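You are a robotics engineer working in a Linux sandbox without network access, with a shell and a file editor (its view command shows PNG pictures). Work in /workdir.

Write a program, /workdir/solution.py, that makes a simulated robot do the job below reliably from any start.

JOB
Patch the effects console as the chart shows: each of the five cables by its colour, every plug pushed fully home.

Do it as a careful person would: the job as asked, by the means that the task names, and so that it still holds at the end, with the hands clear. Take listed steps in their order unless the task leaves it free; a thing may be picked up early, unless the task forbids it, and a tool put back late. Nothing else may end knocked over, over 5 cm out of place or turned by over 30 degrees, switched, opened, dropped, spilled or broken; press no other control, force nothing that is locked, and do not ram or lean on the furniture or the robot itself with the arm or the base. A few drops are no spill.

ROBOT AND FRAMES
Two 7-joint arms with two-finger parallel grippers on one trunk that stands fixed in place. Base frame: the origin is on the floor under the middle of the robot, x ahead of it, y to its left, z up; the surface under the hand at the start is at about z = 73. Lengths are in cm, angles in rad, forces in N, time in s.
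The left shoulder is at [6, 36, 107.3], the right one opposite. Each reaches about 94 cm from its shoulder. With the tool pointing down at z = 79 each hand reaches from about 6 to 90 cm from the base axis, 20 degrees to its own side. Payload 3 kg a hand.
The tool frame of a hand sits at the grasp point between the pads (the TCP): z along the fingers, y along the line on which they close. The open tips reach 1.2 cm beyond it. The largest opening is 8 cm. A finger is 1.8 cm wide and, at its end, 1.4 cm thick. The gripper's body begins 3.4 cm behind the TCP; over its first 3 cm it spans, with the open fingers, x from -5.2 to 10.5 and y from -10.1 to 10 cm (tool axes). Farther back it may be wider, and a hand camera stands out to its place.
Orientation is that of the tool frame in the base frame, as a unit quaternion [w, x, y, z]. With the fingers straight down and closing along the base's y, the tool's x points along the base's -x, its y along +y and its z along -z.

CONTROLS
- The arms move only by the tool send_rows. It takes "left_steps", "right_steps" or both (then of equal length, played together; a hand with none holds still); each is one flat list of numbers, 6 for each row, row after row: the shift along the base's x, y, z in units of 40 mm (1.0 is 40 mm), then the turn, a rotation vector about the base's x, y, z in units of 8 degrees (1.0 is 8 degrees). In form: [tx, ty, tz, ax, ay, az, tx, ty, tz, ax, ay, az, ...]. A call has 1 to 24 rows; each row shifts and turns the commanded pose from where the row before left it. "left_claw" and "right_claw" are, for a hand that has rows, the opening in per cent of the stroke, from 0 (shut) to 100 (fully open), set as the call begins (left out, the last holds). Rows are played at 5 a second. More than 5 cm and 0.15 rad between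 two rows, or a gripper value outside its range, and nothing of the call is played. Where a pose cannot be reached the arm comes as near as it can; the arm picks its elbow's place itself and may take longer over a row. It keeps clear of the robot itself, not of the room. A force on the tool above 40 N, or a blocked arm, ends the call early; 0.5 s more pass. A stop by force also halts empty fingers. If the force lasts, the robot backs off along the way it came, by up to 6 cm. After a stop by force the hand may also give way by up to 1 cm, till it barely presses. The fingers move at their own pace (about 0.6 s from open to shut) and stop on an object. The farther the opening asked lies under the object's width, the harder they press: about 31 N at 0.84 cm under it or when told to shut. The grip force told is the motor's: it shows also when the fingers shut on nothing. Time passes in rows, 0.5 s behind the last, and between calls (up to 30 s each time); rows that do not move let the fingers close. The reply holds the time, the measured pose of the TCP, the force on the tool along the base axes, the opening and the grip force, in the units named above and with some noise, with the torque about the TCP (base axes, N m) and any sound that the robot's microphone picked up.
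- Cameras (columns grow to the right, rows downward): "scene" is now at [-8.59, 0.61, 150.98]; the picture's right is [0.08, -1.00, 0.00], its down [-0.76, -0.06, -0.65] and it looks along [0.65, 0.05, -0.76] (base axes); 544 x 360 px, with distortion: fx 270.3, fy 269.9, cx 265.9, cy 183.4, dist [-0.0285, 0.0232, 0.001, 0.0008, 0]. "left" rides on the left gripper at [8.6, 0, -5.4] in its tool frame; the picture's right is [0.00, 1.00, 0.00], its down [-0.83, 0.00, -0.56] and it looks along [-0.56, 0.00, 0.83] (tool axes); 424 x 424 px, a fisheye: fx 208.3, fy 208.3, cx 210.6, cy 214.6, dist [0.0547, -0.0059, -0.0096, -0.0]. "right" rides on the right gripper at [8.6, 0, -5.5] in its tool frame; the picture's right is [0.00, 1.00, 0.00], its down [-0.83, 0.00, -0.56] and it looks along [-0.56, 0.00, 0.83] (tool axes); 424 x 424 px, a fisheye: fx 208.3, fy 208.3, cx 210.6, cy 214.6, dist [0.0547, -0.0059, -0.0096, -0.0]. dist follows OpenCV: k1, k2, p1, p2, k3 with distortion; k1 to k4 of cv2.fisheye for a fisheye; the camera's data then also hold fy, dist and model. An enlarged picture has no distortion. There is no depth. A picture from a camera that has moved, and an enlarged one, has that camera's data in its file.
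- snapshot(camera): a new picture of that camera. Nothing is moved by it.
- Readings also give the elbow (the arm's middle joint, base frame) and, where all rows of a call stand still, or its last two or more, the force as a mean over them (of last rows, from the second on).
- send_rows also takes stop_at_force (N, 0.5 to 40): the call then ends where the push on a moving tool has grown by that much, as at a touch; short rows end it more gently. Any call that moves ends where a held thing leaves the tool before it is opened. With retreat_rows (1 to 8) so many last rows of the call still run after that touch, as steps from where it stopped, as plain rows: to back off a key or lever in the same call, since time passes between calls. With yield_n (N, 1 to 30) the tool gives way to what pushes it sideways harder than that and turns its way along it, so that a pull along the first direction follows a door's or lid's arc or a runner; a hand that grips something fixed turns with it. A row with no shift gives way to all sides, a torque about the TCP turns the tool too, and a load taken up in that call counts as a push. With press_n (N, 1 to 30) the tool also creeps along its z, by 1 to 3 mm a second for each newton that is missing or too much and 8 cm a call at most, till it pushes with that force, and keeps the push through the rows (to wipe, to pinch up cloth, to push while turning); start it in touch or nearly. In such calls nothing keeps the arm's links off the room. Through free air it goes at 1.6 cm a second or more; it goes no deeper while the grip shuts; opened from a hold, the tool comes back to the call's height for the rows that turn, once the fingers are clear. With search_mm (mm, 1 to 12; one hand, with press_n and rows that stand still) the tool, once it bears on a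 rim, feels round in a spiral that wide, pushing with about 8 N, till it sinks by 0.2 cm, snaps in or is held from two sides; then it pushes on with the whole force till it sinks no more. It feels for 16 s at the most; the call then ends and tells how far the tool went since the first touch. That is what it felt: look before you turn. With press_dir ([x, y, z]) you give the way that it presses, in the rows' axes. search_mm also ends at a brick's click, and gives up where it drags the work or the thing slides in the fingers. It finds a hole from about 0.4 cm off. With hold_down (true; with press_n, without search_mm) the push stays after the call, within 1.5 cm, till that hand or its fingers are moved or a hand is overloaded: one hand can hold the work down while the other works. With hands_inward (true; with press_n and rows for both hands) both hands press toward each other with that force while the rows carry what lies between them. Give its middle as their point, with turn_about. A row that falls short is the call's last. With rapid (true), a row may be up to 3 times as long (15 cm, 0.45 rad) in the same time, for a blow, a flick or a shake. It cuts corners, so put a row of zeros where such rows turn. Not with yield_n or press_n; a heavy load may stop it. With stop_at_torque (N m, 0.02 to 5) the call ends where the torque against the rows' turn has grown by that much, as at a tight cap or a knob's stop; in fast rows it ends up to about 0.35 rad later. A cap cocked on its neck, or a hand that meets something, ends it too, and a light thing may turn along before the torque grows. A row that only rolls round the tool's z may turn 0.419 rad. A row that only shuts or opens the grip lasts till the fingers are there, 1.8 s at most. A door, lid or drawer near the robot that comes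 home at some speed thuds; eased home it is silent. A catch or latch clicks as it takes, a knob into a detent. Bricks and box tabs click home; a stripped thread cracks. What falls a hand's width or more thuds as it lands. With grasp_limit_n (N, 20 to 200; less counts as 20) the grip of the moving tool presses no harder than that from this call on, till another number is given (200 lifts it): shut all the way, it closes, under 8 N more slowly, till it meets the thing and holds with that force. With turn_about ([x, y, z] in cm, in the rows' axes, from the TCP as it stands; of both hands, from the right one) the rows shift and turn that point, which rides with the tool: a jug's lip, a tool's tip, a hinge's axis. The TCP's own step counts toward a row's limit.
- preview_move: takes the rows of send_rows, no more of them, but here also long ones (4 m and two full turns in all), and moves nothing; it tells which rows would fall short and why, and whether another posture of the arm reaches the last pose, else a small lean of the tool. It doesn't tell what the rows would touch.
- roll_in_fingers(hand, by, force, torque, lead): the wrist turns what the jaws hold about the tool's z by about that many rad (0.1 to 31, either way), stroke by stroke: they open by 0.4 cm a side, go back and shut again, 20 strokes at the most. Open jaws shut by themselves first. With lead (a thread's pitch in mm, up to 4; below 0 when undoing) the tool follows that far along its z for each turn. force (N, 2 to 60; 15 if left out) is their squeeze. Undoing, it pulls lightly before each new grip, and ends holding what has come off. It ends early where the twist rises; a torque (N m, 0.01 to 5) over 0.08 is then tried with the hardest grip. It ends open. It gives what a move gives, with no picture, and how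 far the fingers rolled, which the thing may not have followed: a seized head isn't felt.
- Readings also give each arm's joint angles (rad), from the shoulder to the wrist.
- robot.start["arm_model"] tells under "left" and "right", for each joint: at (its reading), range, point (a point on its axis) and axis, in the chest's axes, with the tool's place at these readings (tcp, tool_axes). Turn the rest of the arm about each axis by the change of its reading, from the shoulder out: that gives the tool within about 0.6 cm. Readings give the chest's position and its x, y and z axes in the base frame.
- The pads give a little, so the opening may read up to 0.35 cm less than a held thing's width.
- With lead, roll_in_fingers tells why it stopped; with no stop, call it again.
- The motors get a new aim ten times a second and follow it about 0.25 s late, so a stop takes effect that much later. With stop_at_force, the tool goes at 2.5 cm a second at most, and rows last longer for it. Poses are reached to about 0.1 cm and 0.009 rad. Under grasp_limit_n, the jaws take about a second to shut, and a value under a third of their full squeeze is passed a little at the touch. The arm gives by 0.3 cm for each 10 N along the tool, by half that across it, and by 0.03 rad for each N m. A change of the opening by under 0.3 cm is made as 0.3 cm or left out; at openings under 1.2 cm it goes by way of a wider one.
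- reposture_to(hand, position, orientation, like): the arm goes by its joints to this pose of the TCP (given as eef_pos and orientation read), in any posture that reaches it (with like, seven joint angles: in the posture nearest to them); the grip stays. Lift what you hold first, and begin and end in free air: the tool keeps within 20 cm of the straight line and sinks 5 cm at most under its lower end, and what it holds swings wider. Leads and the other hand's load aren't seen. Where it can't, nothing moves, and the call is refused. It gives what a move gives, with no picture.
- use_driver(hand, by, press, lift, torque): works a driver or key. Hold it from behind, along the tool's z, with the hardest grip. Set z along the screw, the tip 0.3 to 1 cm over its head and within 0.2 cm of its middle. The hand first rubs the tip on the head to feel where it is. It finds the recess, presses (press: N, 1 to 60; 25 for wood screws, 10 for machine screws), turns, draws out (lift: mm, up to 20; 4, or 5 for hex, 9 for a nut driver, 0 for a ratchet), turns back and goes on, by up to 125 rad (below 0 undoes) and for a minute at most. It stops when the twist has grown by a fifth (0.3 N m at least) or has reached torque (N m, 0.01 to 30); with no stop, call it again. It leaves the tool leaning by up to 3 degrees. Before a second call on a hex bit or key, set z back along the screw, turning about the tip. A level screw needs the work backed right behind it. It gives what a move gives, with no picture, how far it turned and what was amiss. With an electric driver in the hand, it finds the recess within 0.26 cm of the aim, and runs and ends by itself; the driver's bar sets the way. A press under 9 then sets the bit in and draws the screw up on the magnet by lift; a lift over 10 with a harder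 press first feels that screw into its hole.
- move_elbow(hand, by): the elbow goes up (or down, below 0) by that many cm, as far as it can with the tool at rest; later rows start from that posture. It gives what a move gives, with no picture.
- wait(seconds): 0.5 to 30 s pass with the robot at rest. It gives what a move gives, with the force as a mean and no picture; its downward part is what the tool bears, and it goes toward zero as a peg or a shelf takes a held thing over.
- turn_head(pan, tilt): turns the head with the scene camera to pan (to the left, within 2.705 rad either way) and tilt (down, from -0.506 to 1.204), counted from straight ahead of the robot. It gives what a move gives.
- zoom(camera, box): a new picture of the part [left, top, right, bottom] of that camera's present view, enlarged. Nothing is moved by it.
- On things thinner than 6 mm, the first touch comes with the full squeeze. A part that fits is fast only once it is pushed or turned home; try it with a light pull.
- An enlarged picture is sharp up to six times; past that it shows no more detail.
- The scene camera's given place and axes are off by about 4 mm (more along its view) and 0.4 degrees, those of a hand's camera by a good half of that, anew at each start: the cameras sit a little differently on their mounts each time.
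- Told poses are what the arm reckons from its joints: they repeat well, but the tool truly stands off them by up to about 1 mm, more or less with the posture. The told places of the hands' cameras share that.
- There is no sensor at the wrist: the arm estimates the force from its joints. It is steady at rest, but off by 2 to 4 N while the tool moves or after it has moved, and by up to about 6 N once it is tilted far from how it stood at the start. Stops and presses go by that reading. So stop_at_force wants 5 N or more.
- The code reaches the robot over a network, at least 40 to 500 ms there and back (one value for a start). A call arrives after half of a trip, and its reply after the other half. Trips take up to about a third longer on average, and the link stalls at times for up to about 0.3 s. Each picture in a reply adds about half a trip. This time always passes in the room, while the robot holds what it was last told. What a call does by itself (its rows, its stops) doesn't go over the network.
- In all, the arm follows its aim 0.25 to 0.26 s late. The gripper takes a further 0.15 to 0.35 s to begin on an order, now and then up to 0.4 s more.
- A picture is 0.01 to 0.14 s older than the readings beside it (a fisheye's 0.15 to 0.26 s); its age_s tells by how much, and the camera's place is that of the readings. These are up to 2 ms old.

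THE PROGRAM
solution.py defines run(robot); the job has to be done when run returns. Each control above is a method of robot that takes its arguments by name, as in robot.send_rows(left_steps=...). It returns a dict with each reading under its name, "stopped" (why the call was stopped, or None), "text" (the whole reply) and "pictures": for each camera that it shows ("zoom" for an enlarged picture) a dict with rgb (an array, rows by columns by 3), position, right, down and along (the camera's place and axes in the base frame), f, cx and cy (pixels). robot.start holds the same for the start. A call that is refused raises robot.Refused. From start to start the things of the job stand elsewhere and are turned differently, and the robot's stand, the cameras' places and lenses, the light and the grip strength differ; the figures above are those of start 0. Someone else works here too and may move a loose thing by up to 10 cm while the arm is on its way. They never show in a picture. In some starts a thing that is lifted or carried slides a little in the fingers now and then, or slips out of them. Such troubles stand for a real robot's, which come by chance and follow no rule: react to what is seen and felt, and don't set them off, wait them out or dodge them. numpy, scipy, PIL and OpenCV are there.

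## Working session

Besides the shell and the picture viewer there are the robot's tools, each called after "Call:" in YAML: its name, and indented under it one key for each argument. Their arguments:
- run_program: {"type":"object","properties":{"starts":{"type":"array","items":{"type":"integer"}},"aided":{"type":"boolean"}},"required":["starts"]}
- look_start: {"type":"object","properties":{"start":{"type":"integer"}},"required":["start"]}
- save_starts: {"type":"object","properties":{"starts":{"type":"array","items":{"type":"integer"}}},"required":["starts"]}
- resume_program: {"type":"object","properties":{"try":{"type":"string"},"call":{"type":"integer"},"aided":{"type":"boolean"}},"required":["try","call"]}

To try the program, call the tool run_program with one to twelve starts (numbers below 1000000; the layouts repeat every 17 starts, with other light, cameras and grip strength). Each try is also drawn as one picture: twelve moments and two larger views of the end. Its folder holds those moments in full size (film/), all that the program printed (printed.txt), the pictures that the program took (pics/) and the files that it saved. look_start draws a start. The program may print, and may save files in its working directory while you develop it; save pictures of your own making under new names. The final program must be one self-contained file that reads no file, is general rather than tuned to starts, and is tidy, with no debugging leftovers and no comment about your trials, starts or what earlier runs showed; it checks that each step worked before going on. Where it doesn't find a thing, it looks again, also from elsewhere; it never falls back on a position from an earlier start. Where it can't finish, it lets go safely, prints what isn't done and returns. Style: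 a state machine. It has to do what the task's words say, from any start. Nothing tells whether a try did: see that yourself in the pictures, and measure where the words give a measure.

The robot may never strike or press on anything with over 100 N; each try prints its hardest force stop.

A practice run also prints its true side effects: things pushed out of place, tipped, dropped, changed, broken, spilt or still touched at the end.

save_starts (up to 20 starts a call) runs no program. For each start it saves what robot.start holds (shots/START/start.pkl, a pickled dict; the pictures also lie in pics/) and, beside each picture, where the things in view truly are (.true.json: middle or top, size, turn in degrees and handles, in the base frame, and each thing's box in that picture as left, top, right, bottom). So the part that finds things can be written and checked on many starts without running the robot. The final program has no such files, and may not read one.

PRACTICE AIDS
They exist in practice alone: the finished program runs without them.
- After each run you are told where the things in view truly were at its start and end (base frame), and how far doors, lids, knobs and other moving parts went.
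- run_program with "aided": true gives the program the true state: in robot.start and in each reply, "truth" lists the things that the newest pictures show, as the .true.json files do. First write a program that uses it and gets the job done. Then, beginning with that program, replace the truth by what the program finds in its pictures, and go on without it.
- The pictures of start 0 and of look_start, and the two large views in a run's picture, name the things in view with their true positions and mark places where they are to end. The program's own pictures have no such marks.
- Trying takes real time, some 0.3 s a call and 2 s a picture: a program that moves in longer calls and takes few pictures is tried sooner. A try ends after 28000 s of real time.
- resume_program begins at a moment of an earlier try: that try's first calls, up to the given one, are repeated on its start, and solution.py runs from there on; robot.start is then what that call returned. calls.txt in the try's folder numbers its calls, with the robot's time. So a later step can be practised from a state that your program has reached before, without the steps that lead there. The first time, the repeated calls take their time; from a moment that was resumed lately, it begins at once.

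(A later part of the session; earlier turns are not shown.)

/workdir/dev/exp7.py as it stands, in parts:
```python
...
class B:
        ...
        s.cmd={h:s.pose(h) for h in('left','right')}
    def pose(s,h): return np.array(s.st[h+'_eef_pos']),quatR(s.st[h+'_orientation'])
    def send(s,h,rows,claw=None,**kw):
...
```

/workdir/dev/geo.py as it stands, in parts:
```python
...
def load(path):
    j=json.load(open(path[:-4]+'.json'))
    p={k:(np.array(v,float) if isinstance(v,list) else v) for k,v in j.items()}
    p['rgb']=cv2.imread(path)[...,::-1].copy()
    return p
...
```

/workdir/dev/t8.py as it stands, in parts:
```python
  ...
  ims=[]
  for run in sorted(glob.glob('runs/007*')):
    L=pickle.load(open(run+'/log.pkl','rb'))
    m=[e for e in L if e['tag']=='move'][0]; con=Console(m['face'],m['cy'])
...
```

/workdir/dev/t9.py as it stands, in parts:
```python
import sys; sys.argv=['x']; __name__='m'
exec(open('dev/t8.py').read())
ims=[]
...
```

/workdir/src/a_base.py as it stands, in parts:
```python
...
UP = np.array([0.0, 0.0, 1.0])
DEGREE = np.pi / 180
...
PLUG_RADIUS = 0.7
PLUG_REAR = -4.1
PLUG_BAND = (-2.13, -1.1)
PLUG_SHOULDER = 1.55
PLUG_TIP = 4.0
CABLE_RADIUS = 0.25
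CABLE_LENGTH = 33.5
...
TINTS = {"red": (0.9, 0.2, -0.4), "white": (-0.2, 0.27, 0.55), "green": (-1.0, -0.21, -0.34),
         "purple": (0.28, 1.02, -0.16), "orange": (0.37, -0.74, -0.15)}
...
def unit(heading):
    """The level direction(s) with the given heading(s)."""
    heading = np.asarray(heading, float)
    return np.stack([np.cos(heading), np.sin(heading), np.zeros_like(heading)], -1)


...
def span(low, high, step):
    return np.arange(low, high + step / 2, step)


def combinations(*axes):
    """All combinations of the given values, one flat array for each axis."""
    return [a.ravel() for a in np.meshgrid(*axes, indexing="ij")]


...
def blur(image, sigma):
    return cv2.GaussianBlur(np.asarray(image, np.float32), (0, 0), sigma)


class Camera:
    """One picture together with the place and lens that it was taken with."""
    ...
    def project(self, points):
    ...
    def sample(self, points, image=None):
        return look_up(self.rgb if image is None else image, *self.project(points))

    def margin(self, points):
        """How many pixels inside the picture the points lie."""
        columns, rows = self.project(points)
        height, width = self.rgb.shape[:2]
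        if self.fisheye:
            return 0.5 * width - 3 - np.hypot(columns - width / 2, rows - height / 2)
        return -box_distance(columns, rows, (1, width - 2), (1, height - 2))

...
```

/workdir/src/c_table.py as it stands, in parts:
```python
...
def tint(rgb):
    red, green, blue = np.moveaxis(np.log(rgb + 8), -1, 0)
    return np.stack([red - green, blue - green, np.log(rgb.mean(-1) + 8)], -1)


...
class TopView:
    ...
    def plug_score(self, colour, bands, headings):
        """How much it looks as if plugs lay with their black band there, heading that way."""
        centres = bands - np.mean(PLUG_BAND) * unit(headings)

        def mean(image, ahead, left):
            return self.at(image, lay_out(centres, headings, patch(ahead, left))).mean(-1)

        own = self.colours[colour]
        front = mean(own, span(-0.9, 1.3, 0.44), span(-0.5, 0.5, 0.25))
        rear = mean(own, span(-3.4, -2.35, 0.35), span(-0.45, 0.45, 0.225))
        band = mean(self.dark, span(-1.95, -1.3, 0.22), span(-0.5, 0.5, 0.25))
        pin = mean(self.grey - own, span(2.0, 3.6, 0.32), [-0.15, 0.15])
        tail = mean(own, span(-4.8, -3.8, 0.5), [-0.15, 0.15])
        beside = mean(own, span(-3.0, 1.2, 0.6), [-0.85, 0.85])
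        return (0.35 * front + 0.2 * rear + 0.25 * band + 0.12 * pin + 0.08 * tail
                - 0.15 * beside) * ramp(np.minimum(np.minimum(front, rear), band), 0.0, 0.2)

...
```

View /workdir/dev/a.png

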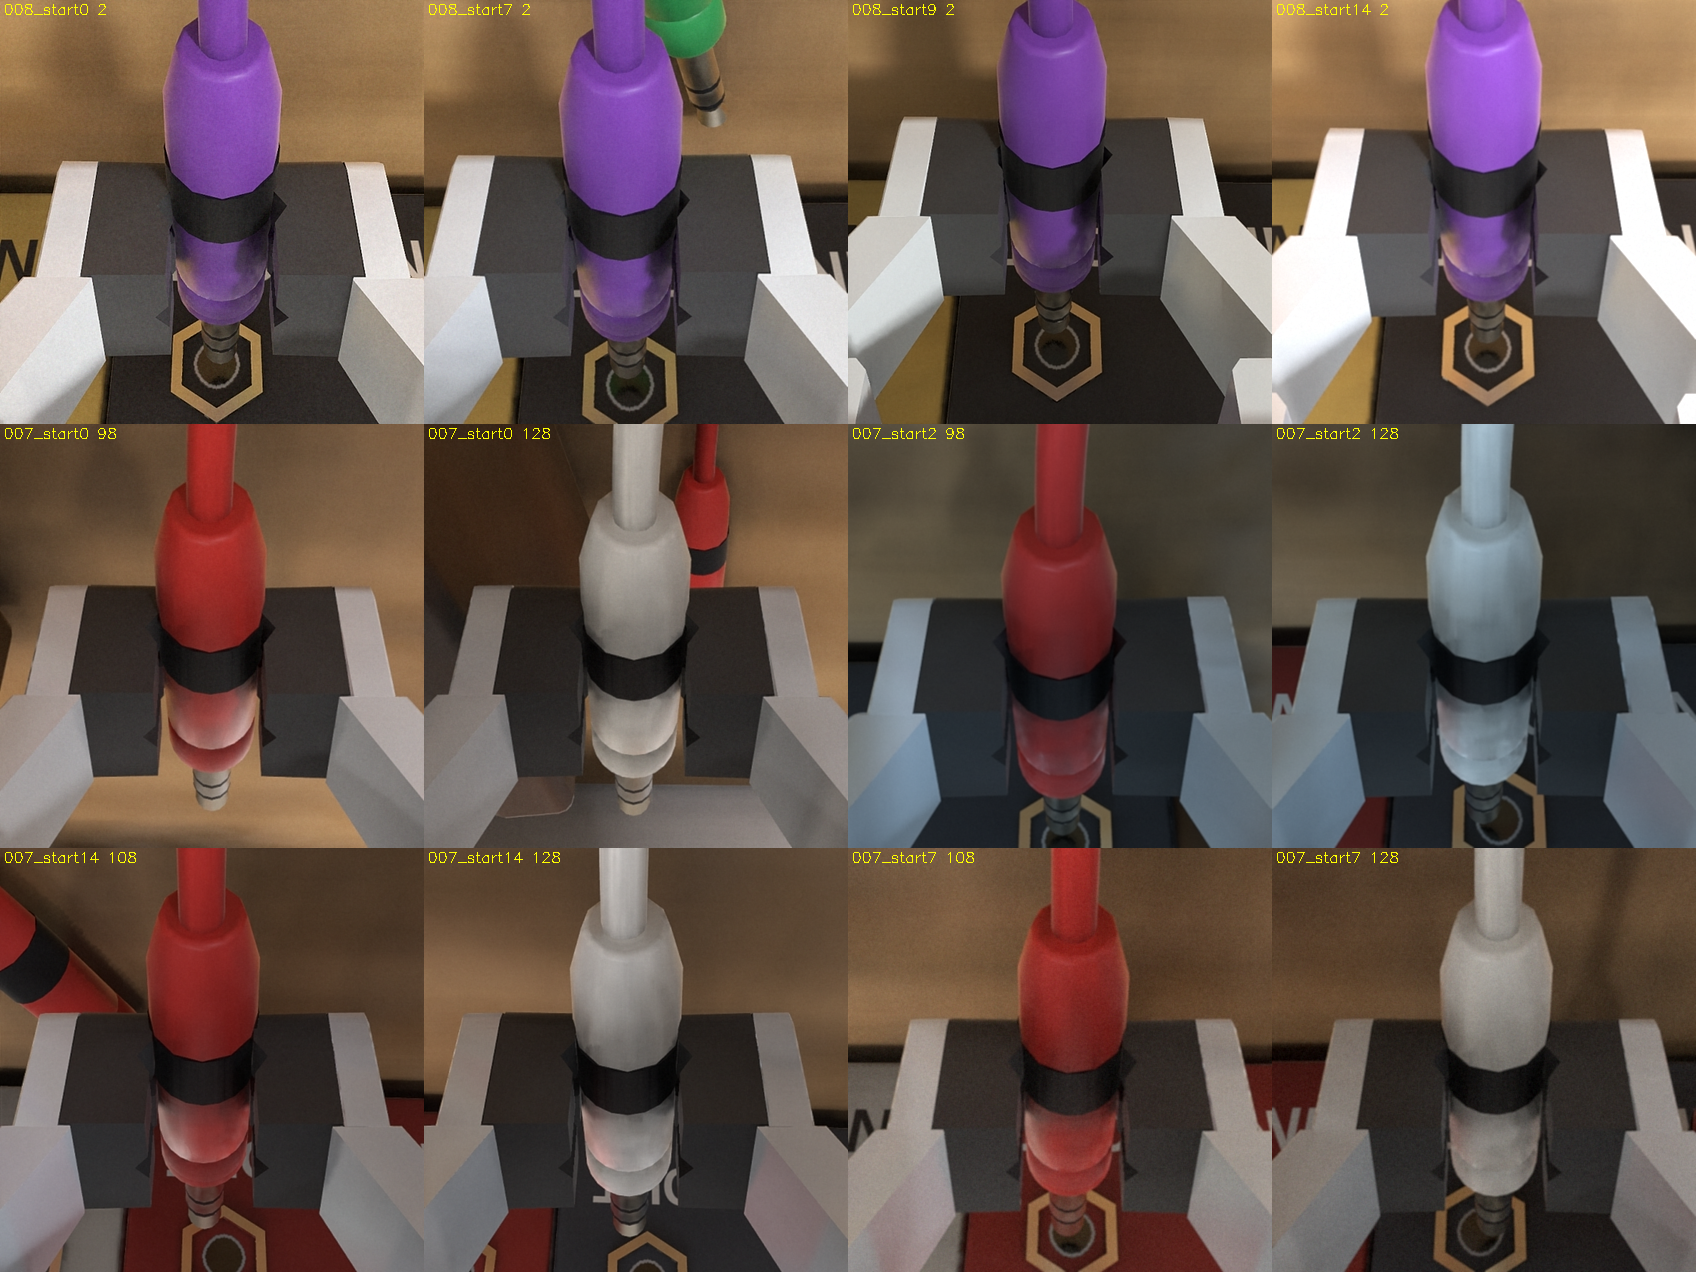

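```bash
cd /workdir; cat > src/d_held.py <<'EOF'
def plug_edges(reach):
    """Pairs of points on either side of a plug's edges, as (along, left, up) from its band."""
    def ring(along, radius, angles):
        along, radius, angles = np.broadcast_arrays(along, radius, np.multiply(angles, DEGREE))
        return np.stack([along - np.mean(PLUG_BAND), radius * np.sin(angles),
                         radius * np.cos(angles)], -1)

    def across(along, radius, step):
        arc = span(-50, 50, 12.5)
        return [ring(along - step, radius, arc), ring(along + step, radius, arc)]

    def outline(alongs, radii):
        sides = np.repeat([-84, 84], len(alongs))
        alongs, radii = np.tile(alongs, 2), np.tile(radii, 2)
        return [ring(alongs, radii - 0.6 * reach, sides), ring(alongs, radii + 0.6 * reach, sides)]

    return {"band": np.hstack([across(PLUG_BAND[0], 0.67, reach),
                               across(PLUG_BAND[1], 0.67, -reach)]),
            "rings": np.hstack([[across(along, 0.3, side * 0.2)[0], across(along, 0.3, 0)[0]]
                                for along in PLUG_RINGS for side in (-1, 1)]),
            "collar": np.array(across(PLUG_COLLAR, 0.68, 1.5 * reach)),
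            "rear": np.array(outline([-3.85, -3.6, -3.35, -3.0, -2.8, -2.6],
                                     [0.47, 0.53, 0.59, 0.64, 0.64, 0.64])),
            "front": np.array(outline([0.6, 0.8, 1.0, 2.6, 2.9, 3.2], [0.67] * 3 + [0.3] * 3))}


@dataclass(frozen=True, eq=False)
class HeldPlug:
    """A plug as seen between the fingers."""
    colour: str
    centre: np.ndarray
    heading: float
    pitch: float

    def point(self, along):
        return self.centre + along * (np.cos(self.pitch) * unit(self.heading)
                                      + np.sin(self.pitch) * UP)


def fit_held_plug(camera, centre, heading):
    """The plug between the fingers, looked for around its expected pose, or None."""
    colours = np.log(blur(camera.rgb, 0.8) + 8)
    value = colours.max(-1)
    expected = centre + np.mean(PLUG_BAND) * unit(heading)
    sight = (expected - camera.position) / np.linalg.norm(expected - camera.position)
    directions = np.array([unit(heading), unit(heading + np.pi / 2), sight])

    def contrasts(poses, reach):
        turns = Rotation.from_euler("yz", poses[:, 3:] * [-1, 1] + [0, heading]).as_matrix()
        bands = expected + poses[:, :3] @ directions
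        found = {}
        for name, pairs in plug_edges(reach).items():
            points = bands[:, None, None] + np.einsum("nij,pkj->npki", turns, pairs)
            if name in ("band", "rings"):
                step = -np.diff(camera.sample(points, value), axis=1)[:, 0]
            else:
                step = np.linalg.norm(np.diff(camera.sample(points, colours), axis=1)[:, 0], axis=-1)
            found[name] = np.tanh(step / (0.4 if name == "rings" else 1.2)).mean(-1)
        return found

    rounds = ((0.14, (1.8, 0.1), (0.56, 0.08), (0, 1), (20, 20), (0, 1)),
              (0.09, (0.2, 0.05), (0.05, 0.05), (1.0, 0.125), (30, 1.5), (0, 1)),
              (0.05, (0.04, 0.02), (0.04, 0.02), (0.2, 0.1), (2, 1), (2, 1)),
              (0.04, (0.02, 0.01), (0.01, 0.01), (0.12, 0.04), (1.2, 0.4), (0.5, 0.5)))
    pose = np.zeros(5)
    for reach, *grids in rounds:
        steps = np.stack(combinations(*[span(-limit, limit, step) for limit, step in grids]), 1)
        poses = (pose if grids[3][0] < 10 else pose * [1, 1, 1, 0, 1]) + steps * [1, 1, 1, DEGREE, DEGREE]
        found = contrasts(poses, reach)
        scores = (2 * found["band"] + found["rear"] + 0.7 * found["collar"] + 0.5 * found["front"]
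                  + 0.6 * found["rings"] - 0.1 * poses[:, 2] ** 2 - 0.3 * np.abs(poses[:, 3]))
        best = scores.argmax()
        pose = poses[best]
    if found["band"][best] < 0.3 or found["rear"][best] < 0.2:
        return None

    plug = HeldPlug("", expected + pose[:3] @ directions, heading + pose[4], pose[3])
    barrel = np.array([plug.point(along) for along in span(-1.6, -0.8, 0.1)]) + 0.6 * UP
    wood = np.median(camera.rgb[:len(camera.rgb) // 3].reshape(-1, 3), 0)
    hue = (np.median(tint(camera.sample(barrel)), 0) - tint(wood))[:2]
    colour = min(TINTS, key=lambda name: np.linalg.norm(hue - TINTS[name][:2]))
    fit_held_plug.last = (pose, {k: v[best] for k, v in found.items()})
    return replace(plug, colour=colour, centre=plug.point(-np.mean(PLUG_BAND)))


EOF
python - <<'EOF'
s=open('/workdir/src/a_base.py').read()
s=s.replace("PLUG_SHOULDER = 1.55\n","PLUG_COLLAR = 1.1\nPLUG_SHOULDER = 1.55\nPLUG_RINGS = (2.65, 3.15)\n")
open('/workdir/src/a_base.py','w').write(s)
EOF
cat > dev/t11.py <<'EOF'
import sys; sys.argv=['x']; __name__='m'
exec(open('dev/t8.py').read()); exec(open('src/d_held.py').read())
ims=[]
def test(e,grip,name):
    h=e['cam']; st=e['st']
    if not 1.15<st[h+'_width']<1.4: return
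    q=st[h+'_orientation']; R=Rotation.from_quat([*q[1:],q[0]]).as_matrix(); head=np.arctan2(-R[1,0],-R[0,0])
    tcp=np.array(st[h+'_eef_pos']); cam=Camera(e['pic']); c0=tcp+grip*unit(head)-.75*UP
    t=time.time(); p=fit_held_plug(cam,c0,head); t=time.time()-t
    im=e['pic']['rgb'].copy()
    if p is None: print(name,'None')
    else:
        pose,f=fit_held_plug.last
        ax=np.array([unit(head),unit(head+np.pi/2),UP])
        T=[t for t in e['truth'] if 'plug' in t['name']]; tt=min(T,key=lambda t:np.linalg.norm(np.array(t['centre'])-c0)) if T else None
        print(name,p.colour[:3],tt and tt['name'][:3],np.round(ax@(p.centre-c0),2),'tr',tt and np.round(ax@(p.centre-tt['centre']),2),f"p {p.pitch/DEGREE:.1f} {tt and tt.get('tilt')} y {pose[4]/DEGREE:.1f}",' '.join(f"{v:.2f}" for v in f.values()),f"{t:.1f}s")
        Rm=Rotation.from_euler('yz',[-p.pitch,p.heading]).as_matrix()
        for k,pr in plug_edges(0).items():
            P=p.point(np.mean(PLUG_BAND))+pr[1]@Rm.T
            for x,y in zip(*cam.project(P)): cv2.circle(im,(int(round(x)),int(round(y))),1,(0,255,255),-1)
    cv2.putText(im,name,(3,14),0,0.5,(0,255,255),1); ims.append(cv2.resize(im,(424,424))[:,92:332])
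for run in sorted(glob.glob('runs/008*')):
    L=pickle.load(open(run+'/log.pkl','rb'))
    test(L[2],1.0,run[5:]+' 2')
for run in sorted(glob.glob('runs/007*')):
    L=pickle.load(open(run+'/log.pkl','rb'))
    for k in [k for k,e in enumerate(L) if e['tag']=='pre'][1::2]: test(L[k],1.6,run[5:]+f' {k}')
ims=ims[:32]; ims+=[0*ims[0]]*(32-len(ims))
cv2.imwrite('dev/a.png',np.vstack([np.hstack(ims[i:i+8]) for i in range(0,32,8)])[...,::-1])
EOF
python dev/t11.py
```

```text
008_start0 2 pur pur [-0.55  0.09  0.26] tr [-0.38  0.06  0.44] p 0.0 90 y 0.0 0.59 0.59 0.51 0.49 0.42 0.6s
008_start13 2 pur pur [-0.64 -0.02  0.17] tr [-0.64 -0.01  0.24] p 0.0 90 y 0.5 0.55 0.52 0.55 0.40 0.47 0.5s
008_start14 2 pur pur [-0.81 -0.02  0.1 ] tr [-0.77 -0.05  0.1 ] p -0.4 90 y 0.0 0.51 0.60 0.47 0.51 0.43 0.5s
008_start2 2 pur pur [-0.56 -0.07  0.12] tr [-0.68 -0.15  0.23] p -0.4 90 y 0.0 0.52 0.66 0.55 0.46 0.55 0.4s
008_start4 2 pur pur [-0.77 -0.17  0.15] tr [-0.82 -0.12  0.25] p 0.0 90 y 0.0 0.55 0.55 0.47 0.45 0.50 0.4s
008_start7 2 pur pur [-0.77 -0.18  0.61] tr [-0.83 -0.23  0.57] p 0.0 90 y 0.0 0.58 0.63 0.51 0.60 0.33 0.5s
008_start9 2 pur pur [-0.38 -0.15 -0.22] tr [-0.39 -0.22 -0.26] p -0.4 90 y -0.5 0.57 0.69 0.48 0.55 0.46 0.4s
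007_start0 22 gre gre [-0.57  0.13  0.41] tr [-0.55  0.06  0.41] p 0.0 90 y 0.0 0.59 0.69 0.24 0.80 0.19 0.4s
007_start0 60 None
007_start0 98 red red [-0.21 -0.   -0.16] tr [-0.09 -0.01 -0.06] p 0.0 90 y 0.0 0.60 0.73 0.24 0.41 0.24 0.4s
007_start0 118 None
007_start13 22 gre gre [-0.72  0.03  0.29] tr [-0.74  0.02  0.32] p 0.4 91 y 0.5 0.54 0.69 0.25 0.73 0.28 0.4s
007_start13 60 gre gre [-0.46  0.03  0.26] tr [-0.46 -0.02  0.24] p 1.1 91 y 0.5 0.51 0.63 0.47 0.39 0.45 0.4s
007_start13 98 red red [-0.54 -0.05  0.29] tr [-0.58  0.    0.35] p 0.0 90 y -0.5 0.56 0.44 0.44 0.30 0.42 0.4s
007_start14 22 gre gre [-0.66  0.    0.17] tr [-0.67 -0.02  0.07] p -0.4 90 y 0.0 0.51 0.62 0.25 0.71 0.20 0.4s
007_start14 40 pur pur [-0.9   0.04  0.27] tr [-0.77  0.01  0.11] p 0.0 90 y 0.0 0.53 0.53 0.50 0.53 0.41 0.4s
007_start14 60 gre gre [-0.89 -0.03 -0.15] tr [-0.78 -0.05  0.11] p -1.5 89 y -0.5 0.48 0.53 0.45 0.35 0.36 0.4s
007_start14 98 red red [-0.3  -0.15 -0.08] tr [-0.35 -0.13  0.15] p 0.0 90 y -0.5 0.59 0.62 0.42 0.35 0.34 0.4s
007_start14 118 whi whi [-0.68 -0.07  0.05] tr [-0.54 -0.06  0.28] p -0.4 90 y 0.0 0.64 0.74 0.43 0.85 0.36 0.4s
007_start2 22 gre gre [-0.65 -0.09  0.25] tr [-0.59 -0.19  0.1 ] p 1.9 92 y 0.0 0.57 0.73 0.21 0.52 0.28 0.4s
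007_start2 40 pur pur [-0.54 -0.11  0.08] tr [-0.55 -0.17  0.14] p 0.0 90 y 0.0 0.57 0.57 0.54 0.44 0.44 0.4s
007_start2 60 gre gre [-0.3  -0.11 -0.24] tr [-0.37 -0.11  0.05] p 0.0 90 y -1.0 0.54 0.61 0.37 0.35 0.50 0.4s
007_start2 98 red red [-0.5  -0.04  0.35] tr [-0.52  0.05  0.32] p -0.4 90 y 0.0 0.52 0.53 0.41 0.47 0.29 0.4s
007_start7 22 gre gre [-0.6  -0.18  0.57] tr [-0.66 -0.23  0.48] p 0.0 90 y 0.0 0.54 0.67 0.18 0.37 0.10 0.4s
007_start7 60 None
007_start7 80 None
007_start7 98 red red [-0.21  0.15 -0.16] tr [-0.08  0.11  0.03] p 0.4 90 y -0.5 0.52 0.55 0.35 0.34 0.46 0.4s
007_start7 118 whi whi [-0.38  0.16 -0.11] tr [-0.25  0.15  0.06] p 0.0 90 y 0.0 0.55 0.59 0.44 0.74 0.35 0.4s
007_start9 22 whi gre [-0.44 -0.17 -0.22] tr [-0.37 -0.12 -0.23] p 0.0 90 y -0.5 0.58 0.77 0.23 0.74 0.17 0.5s
007_start9 40 pur pur [-0.41 -0.13 -0.23] tr [-0.41 -0.13 -0.26] p -0.4 90 y 0.0 0.58 0.75 0.52 0.57 0.57 0.4s
007_start9 98 red red [-0.67  0.13  0.08] tr [-0.49  0.19  0.25] p 0.4 90 y -0.5 0.57 0.54 0.31 0.29 0.43 0.4s
007_start9 118 whi whi [-0.91  0.05  0.16] tr [-0.72  0.22  0.38] p 1.1 91 y -1.0 0.59 0.60 0.45 0.71 0.38 0.4s
```

View /workdir/dev/a.png

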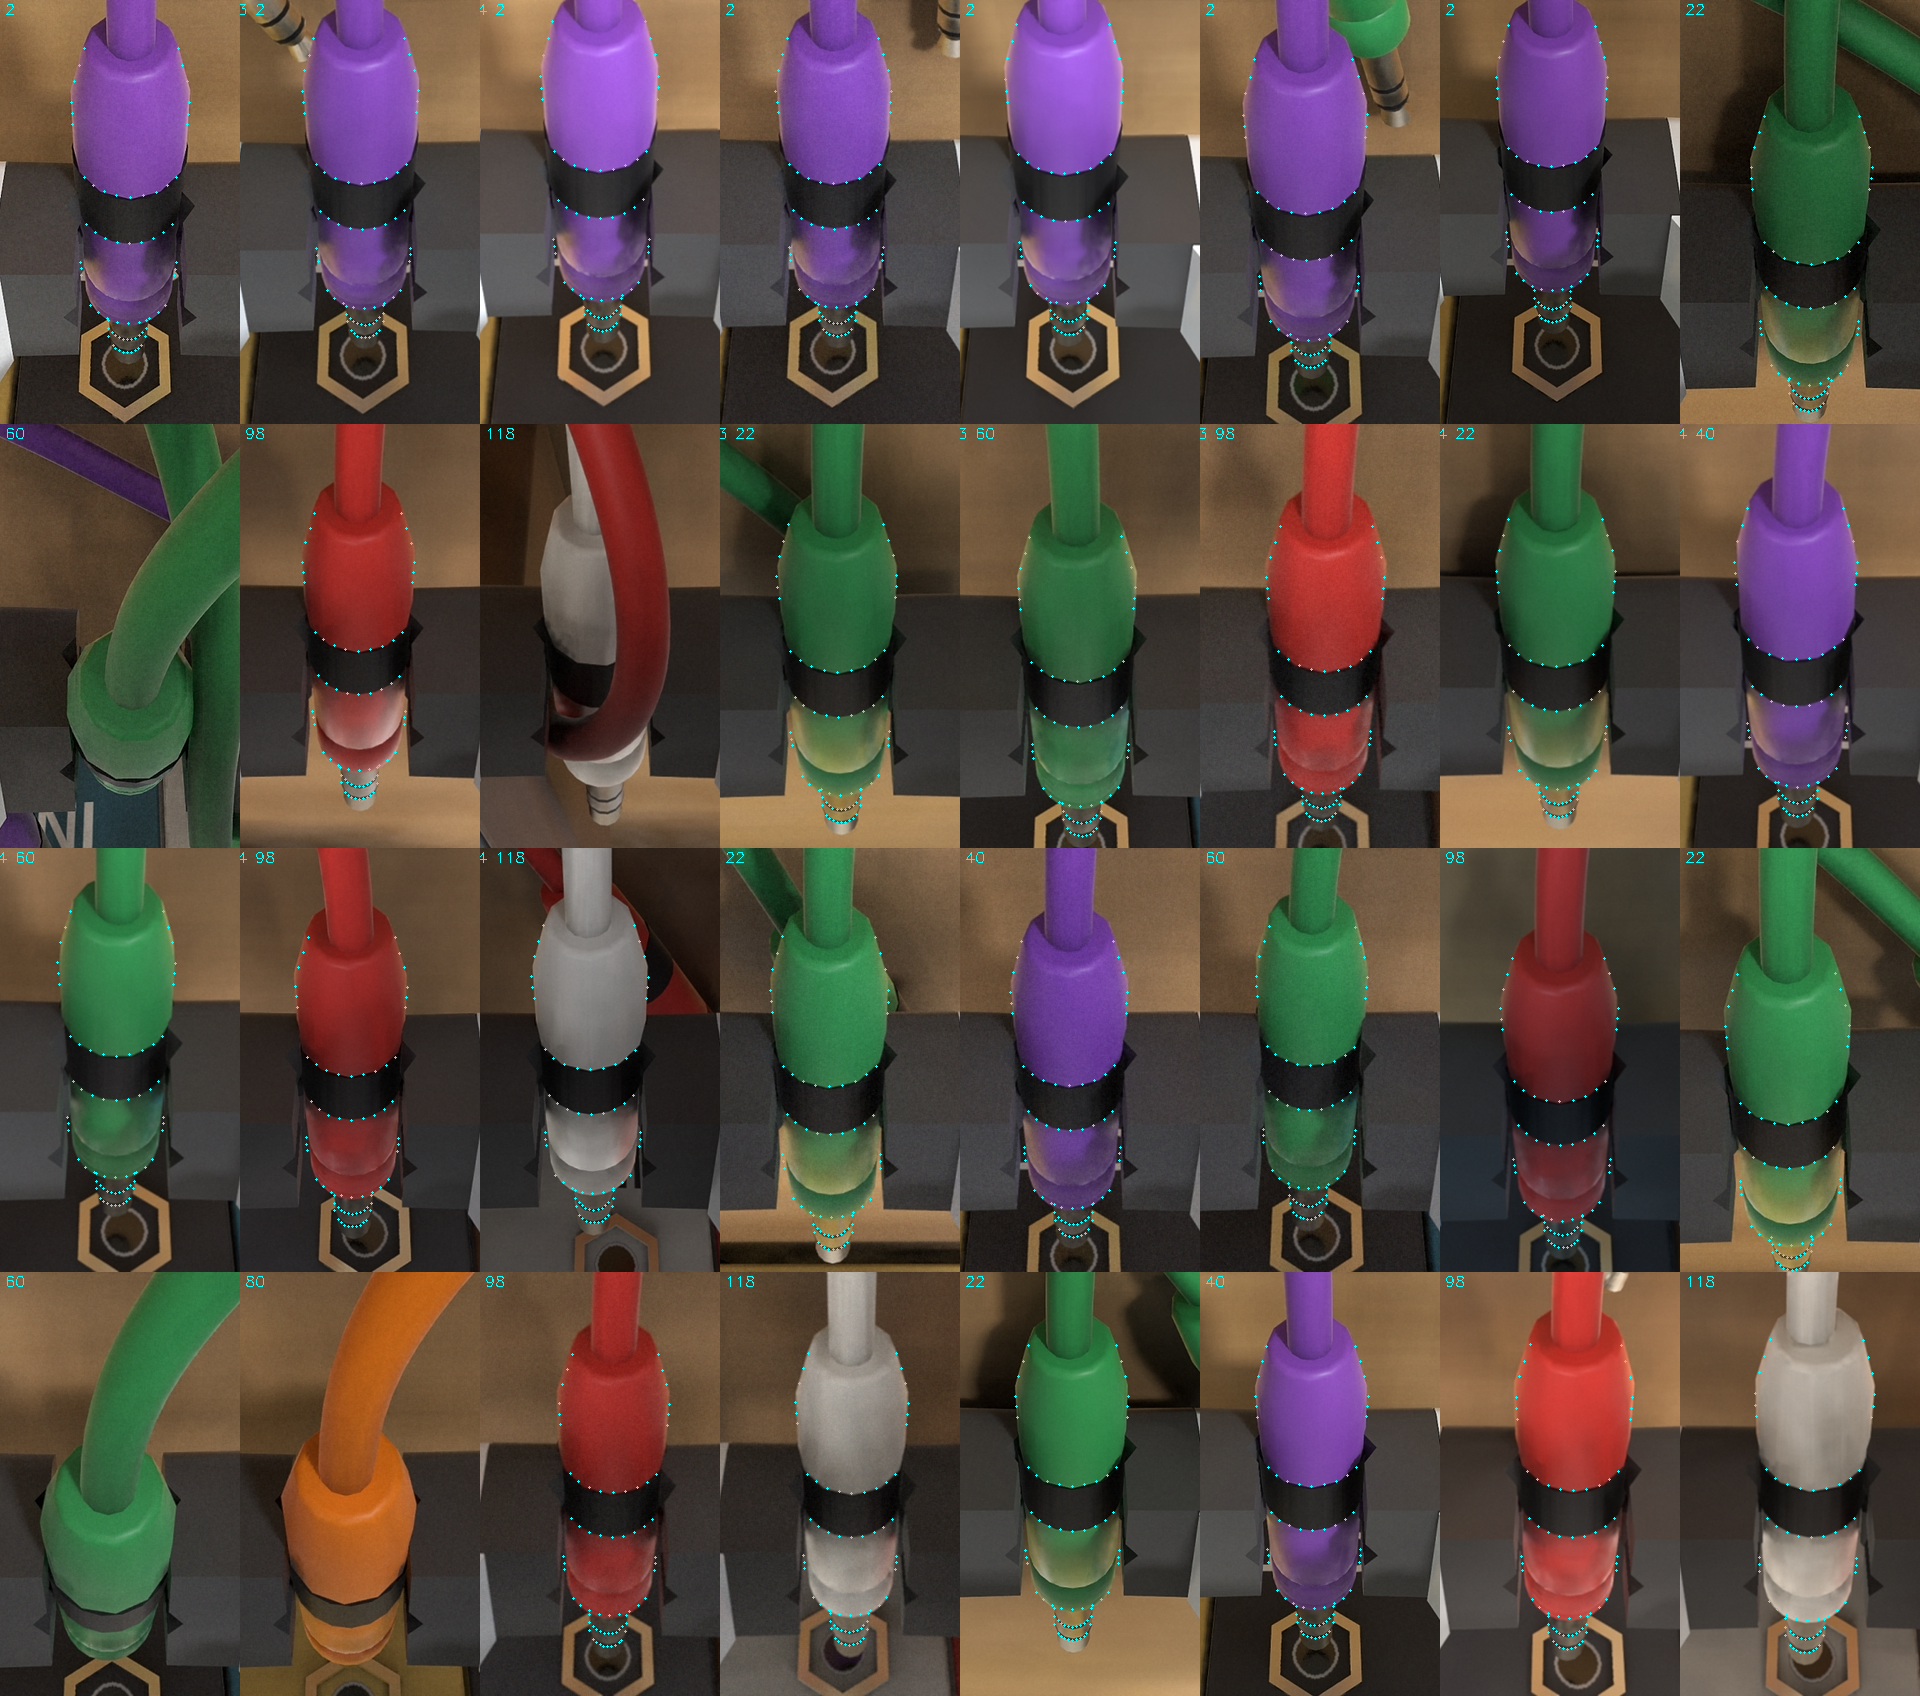

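```bash
cd /workdir; cat > dev/t12.py <<'EOF'
import sys; sys.argv=['x']; __name__='m'
exec(open('dev/t8.py').read())
ims=[]
for run in sorted(glob.glob('runs/006*')):
    L=pickle.load(open(run+'/log.pkl','rb')); n=0
    for k,e in enumerate(L):
        if e['tag']!='hoverz': continue
        cam=Camera(e['pic']); T=[t for t in e['truth'] if 'plug' in t['name'] and t['centre'][2]<73.8]
        if not T: continue
        t=max(T,key=lambda t:cam.margin(np.array(t['centre']))); h=np.radians(t['yaw']+90); c=np.array(t['centre'])
        if cam.margin(c)<100 or n>=4: continue
        n+=1
        a,l=np.meshgrid(span(-5,5,.0125),span(-1.1,1.1,.0125))
        im=cam.sample(c+a[...,None]*unit(h)+l[...,None]*unit(h+np.pi/2)).astype(np.uint8).copy()
        for x in span(-4,4,.5): cv2.line(im,(int((x+5)/.0125),0),(int((x+5)/.0125),24 if x%1==0 else 10),(0,255,255))
        for y in (-.7,.7): 
            for x in range(0,800,12): cv2.circle(im,(x,int((y+1.1)/.0125)),0,(0,255,255))
        v=cam.position-c
        cv2.putText(im,f"{run[9:]} {e['cam']} cam {v@unit(h):.1f} {v[2]:.1f}",(3,170),0,0.5,(0,255,255),1); ims.append(im)
print(len(ims)); ims+=[0*ims[0]]*(12-len(ims))
cv2.imwrite('dev/a.png',np.vstack([np.hstack(ims[i:i+2]) for i in range(0,12,2)])[...,::-1])
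EOF
python dev/t12.py
```

```text
12
```

View /workdir/dev/a.png

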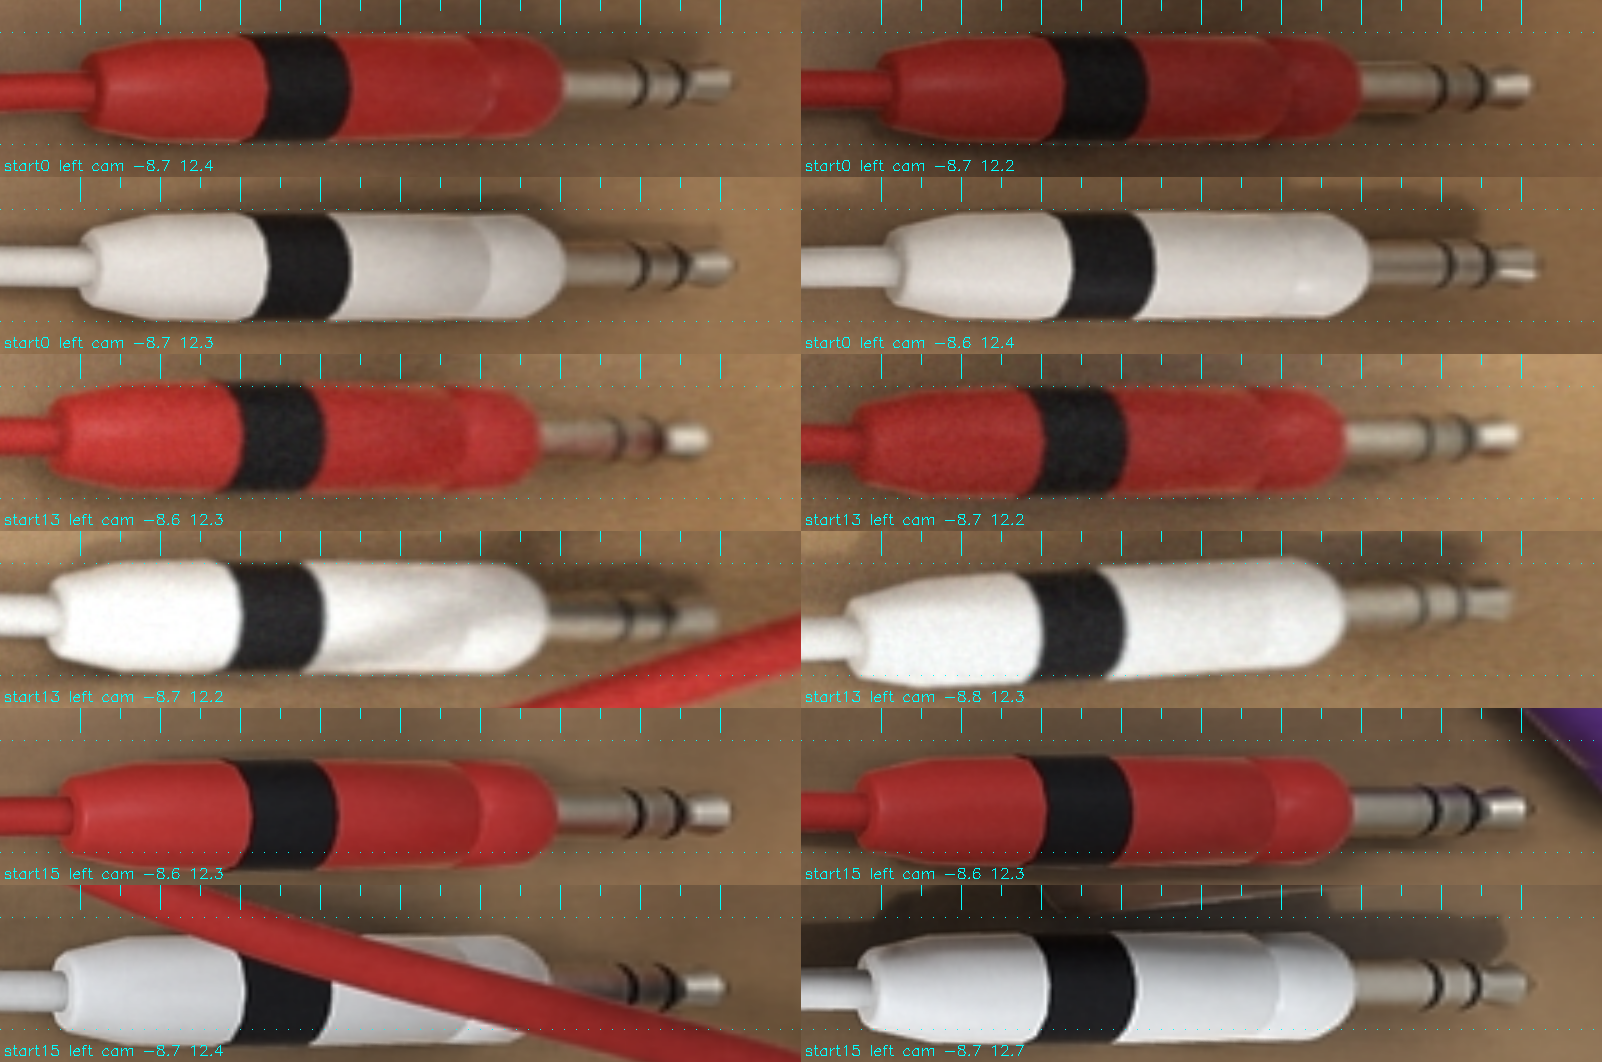

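```bash
cd /workdir; python - <<'EOF'
import re
s=open('/workdir/src/a_base.py').read()
a=s.index("PLUG_REAR"); b=s.index("CABLE_RADIUS")
s=s[:a]+"PLUG_REAR = -4.15\nPLUG_BAND = (-2.2, -1.2)\nPLUG_SHOULDER = 1.37\nPLUG_RINGS = (2.68, 3.18)\nPLUG_TIP = 4.0\n"+s[b:]
open('/workdir/src/a_base.py','w').write(s)
s=open('/workdir/src/d_held.py').read()
s=s.replace("across(PLUG_COLLAR, 0.68,","across(PLUG_SHOULDER, 0.65,").replace("[0.6, 0.8, 1.0, 2.6, 2.9, 3.2], [0.67] * 3","[0.7, 0.95, 1.2, 2.6, 2.9, 3.2], [0.65] * 3")
s=s.replace("[-3.85, -3.6, -3.35, -3.0, -2.8, -2.6]","[-3.95, -3.7, -3.45, -3.1, -2.9, -2.7]").replace("0.64, 0.64, 0.64]","0.65, 0.65, 0.65]")
open('/workdir/src/d_held.py','w').write(s)
s=open('/workdir/src/c_table.py').read()
s=s.replace("span(-0.9, 1.3, 0.44)","span(-1.0, 1.2, 0.44)").replace("span(-3.4, -2.35, 0.35)","span(-3.5, -2.45, 0.35)").replace("span(-1.95, -1.3, 0.22)","span(-2.03, -1.37, 0.22)").replace("span(2.0, 3.6, 0.32)","span(1.9, 3.5, 0.32)")
open('/workdir/src/c_table.py','w').write(s)
EOF
python dev/t11.py
```

```text
008_start0 2 pur pur [-0.4   0.09  0.28] tr [-0.23  0.06  0.46] p 1.6 90 y 0.0 0.58 0.33 0.39 0.51 0.52 0.6s
008_start13 2 pur pur [-0.25 -0.02  0.  ] tr [-0.25 -0.01  0.07] p 0.0 90 y 0.5 0.55 0.62 0.30 0.31 0.44 0.4s
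008_start14 2 pur pur [-0.41 -0.02 -0.08] tr [-0.37 -0.05 -0.08] p -0.4 90 y 0.0 0.55 0.52 0.33 0.37 0.53 0.4s
008_start2 2 pur pur [-0.04 -0.08 -0.12] tr [-0.16 -0.16 -0.01] p 0.0 90 y 0.0 0.55 0.69 0.30 0.33 0.49 0.5s
008_start4 2 pur pur [-0.4  -0.19 -0.01] tr [-0.45 -0.14  0.09] p 0.0 90 y 0.0 0.55 0.68 0.34 0.34 0.61 0.4s
008_start7 2 pur pur [-0.4  -0.19  0.46] tr [-0.46 -0.24  0.42] p 0.0 90 y 0.0 0.55 0.64 0.34 0.36 0.40 0.4s
008_start9 2 pur pur [ 0.08 -0.16 -0.44] tr [ 0.07 -0.23 -0.48] p 0.0 90 y -0.5 0.58 0.68 0.19 0.38 0.49 0.5s
007_start0 22 gre gre [-0.39  0.15  0.35] tr [-0.38  0.08  0.35] p -0.4 90 y 0.5 0.52 0.64 0.06 0.74 0.23 0.5s
007_start0 60 None
007_start0 98 red red [ 0.1  -0.   -0.28] tr [ 0.22 -0.01 -0.18] p 0.0 90 y 0.0 0.57 0.75 0.07 0.37 0.38 0.5s
007_start0 118 None
007_start13 22 gre gre [-0.59  0.03  0.26] tr [-0.61  0.02  0.29] p 0.0 91 y 0.5 0.53 0.71 0.03 0.70 0.22 0.4s
007_start13 60 gre gre [0.05 0.03 0.13] tr [ 0.06 -0.02  0.11] p 3.5 91 y 0.5 0.54 0.34 0.25 0.30 0.64 0.4s
007_start13 98 red red [-0.24 -0.04  0.16] tr [-0.28  0.01  0.22] p -0.4 90 y -0.5 0.60 0.45 0.40 0.27 0.45 0.4s
007_start14 22 gre gre [-0.24  0.   -0.  ] tr [-0.24 -0.02 -0.1 ] p -0.4 90 y 0.0 0.49 0.58 0.09 0.48 0.23 0.4s
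007_start14 40 pur pur [-0.48  0.03  0.09] tr [-0.35  0.01 -0.07] p 0.0 90 y 0.0 0.57 0.55 0.36 0.42 0.51 0.4s
007_start14 60 gre gre [-0.54 -0.04 -0.3 ] tr [-0.43 -0.06 -0.04] p -1.5 89 y -0.5 0.51 0.54 0.21 0.37 0.53 0.4s
007_start14 98 red red [ 0.01 -0.15 -0.21] tr [-0.04 -0.13  0.02] p 0.0 90 y 0.0 0.60 0.68 0.23 0.32 0.47 0.4s
007_start14 118 whi whi [-0.54 -0.07 -0.  ] tr [-0.39 -0.06  0.23] p -0.6 90 y 0.0 0.69 0.73 0.10 0.83 0.43 0.4s
007_start2 22 gre gre [-0.26 -0.09  0.19] tr [-0.2  -0.19  0.04] p 4.5 92 y 0.0 0.56 0.77 0.20 0.36 0.28 0.4s
007_start2 40 pur pur [-0.31 -0.12 -0.01] tr [-0.31 -0.19  0.05] p -0.4 90 y -0.5 0.58 0.56 0.24 0.42 0.49 0.4s
007_start2 60 gre gre [-0.06 -0.11 -0.34] tr [-0.13 -0.11 -0.05] p -0.4 90 y -1.0 0.52 0.56 0.33 0.32 0.52 0.4s
007_start2 98 red red [ 0.01 -0.05  0.15] tr [-0.01  0.03  0.12] p 0.0 90 y 0.0 0.51 0.56 0.31 0.32 0.47 0.5s
007_start7 22 gre gre [-0.47 -0.2   0.6 ] tr [-0.53 -0.25  0.51] p 1.6 90 y -0.5 0.57 0.20 0.19 0.46 0.20 0.5s
007_start7 60 None
007_start7 80 None
007_start7 98 red red [-0.03  0.15 -0.24] tr [ 0.11  0.11 -0.05] p 0.0 90 y -0.5 0.58 0.58 0.20 0.31 0.55 0.4s
007_start7 118 whi whi [-0.25  0.16 -0.15] tr [-0.12  0.15  0.02] p -0.4 90 y 0.0 0.62 0.59 0.21 0.70 0.39 0.4s
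007_start9 22 whi gre [-0.2  -0.17 -0.32] tr [-0.13 -0.11 -0.33] p -0.4 90 y 0.0 0.58 0.67 0.06 0.65 0.21 0.4s
007_start9 40 pur pur [ 0.07 -0.14 -0.46] tr [ 0.07 -0.14 -0.49] p -0.4 90 y 0.0 0.57 0.63 0.37 0.40 0.52 0.4s
007_start9 98 red red [-0.48  0.13  0.  ] tr [-0.3   0.19  0.17] p 0.0 90 y -0.5 0.57 0.61 0.27 0.28 0.47 0.4s
007_start9 118 whi whi [-0.82  0.05  0.14] tr [-0.63  0.22  0.36] p 0.6 91 y -1.0 0.66 0.62 0.16 0.70 0.44 0.4s
```

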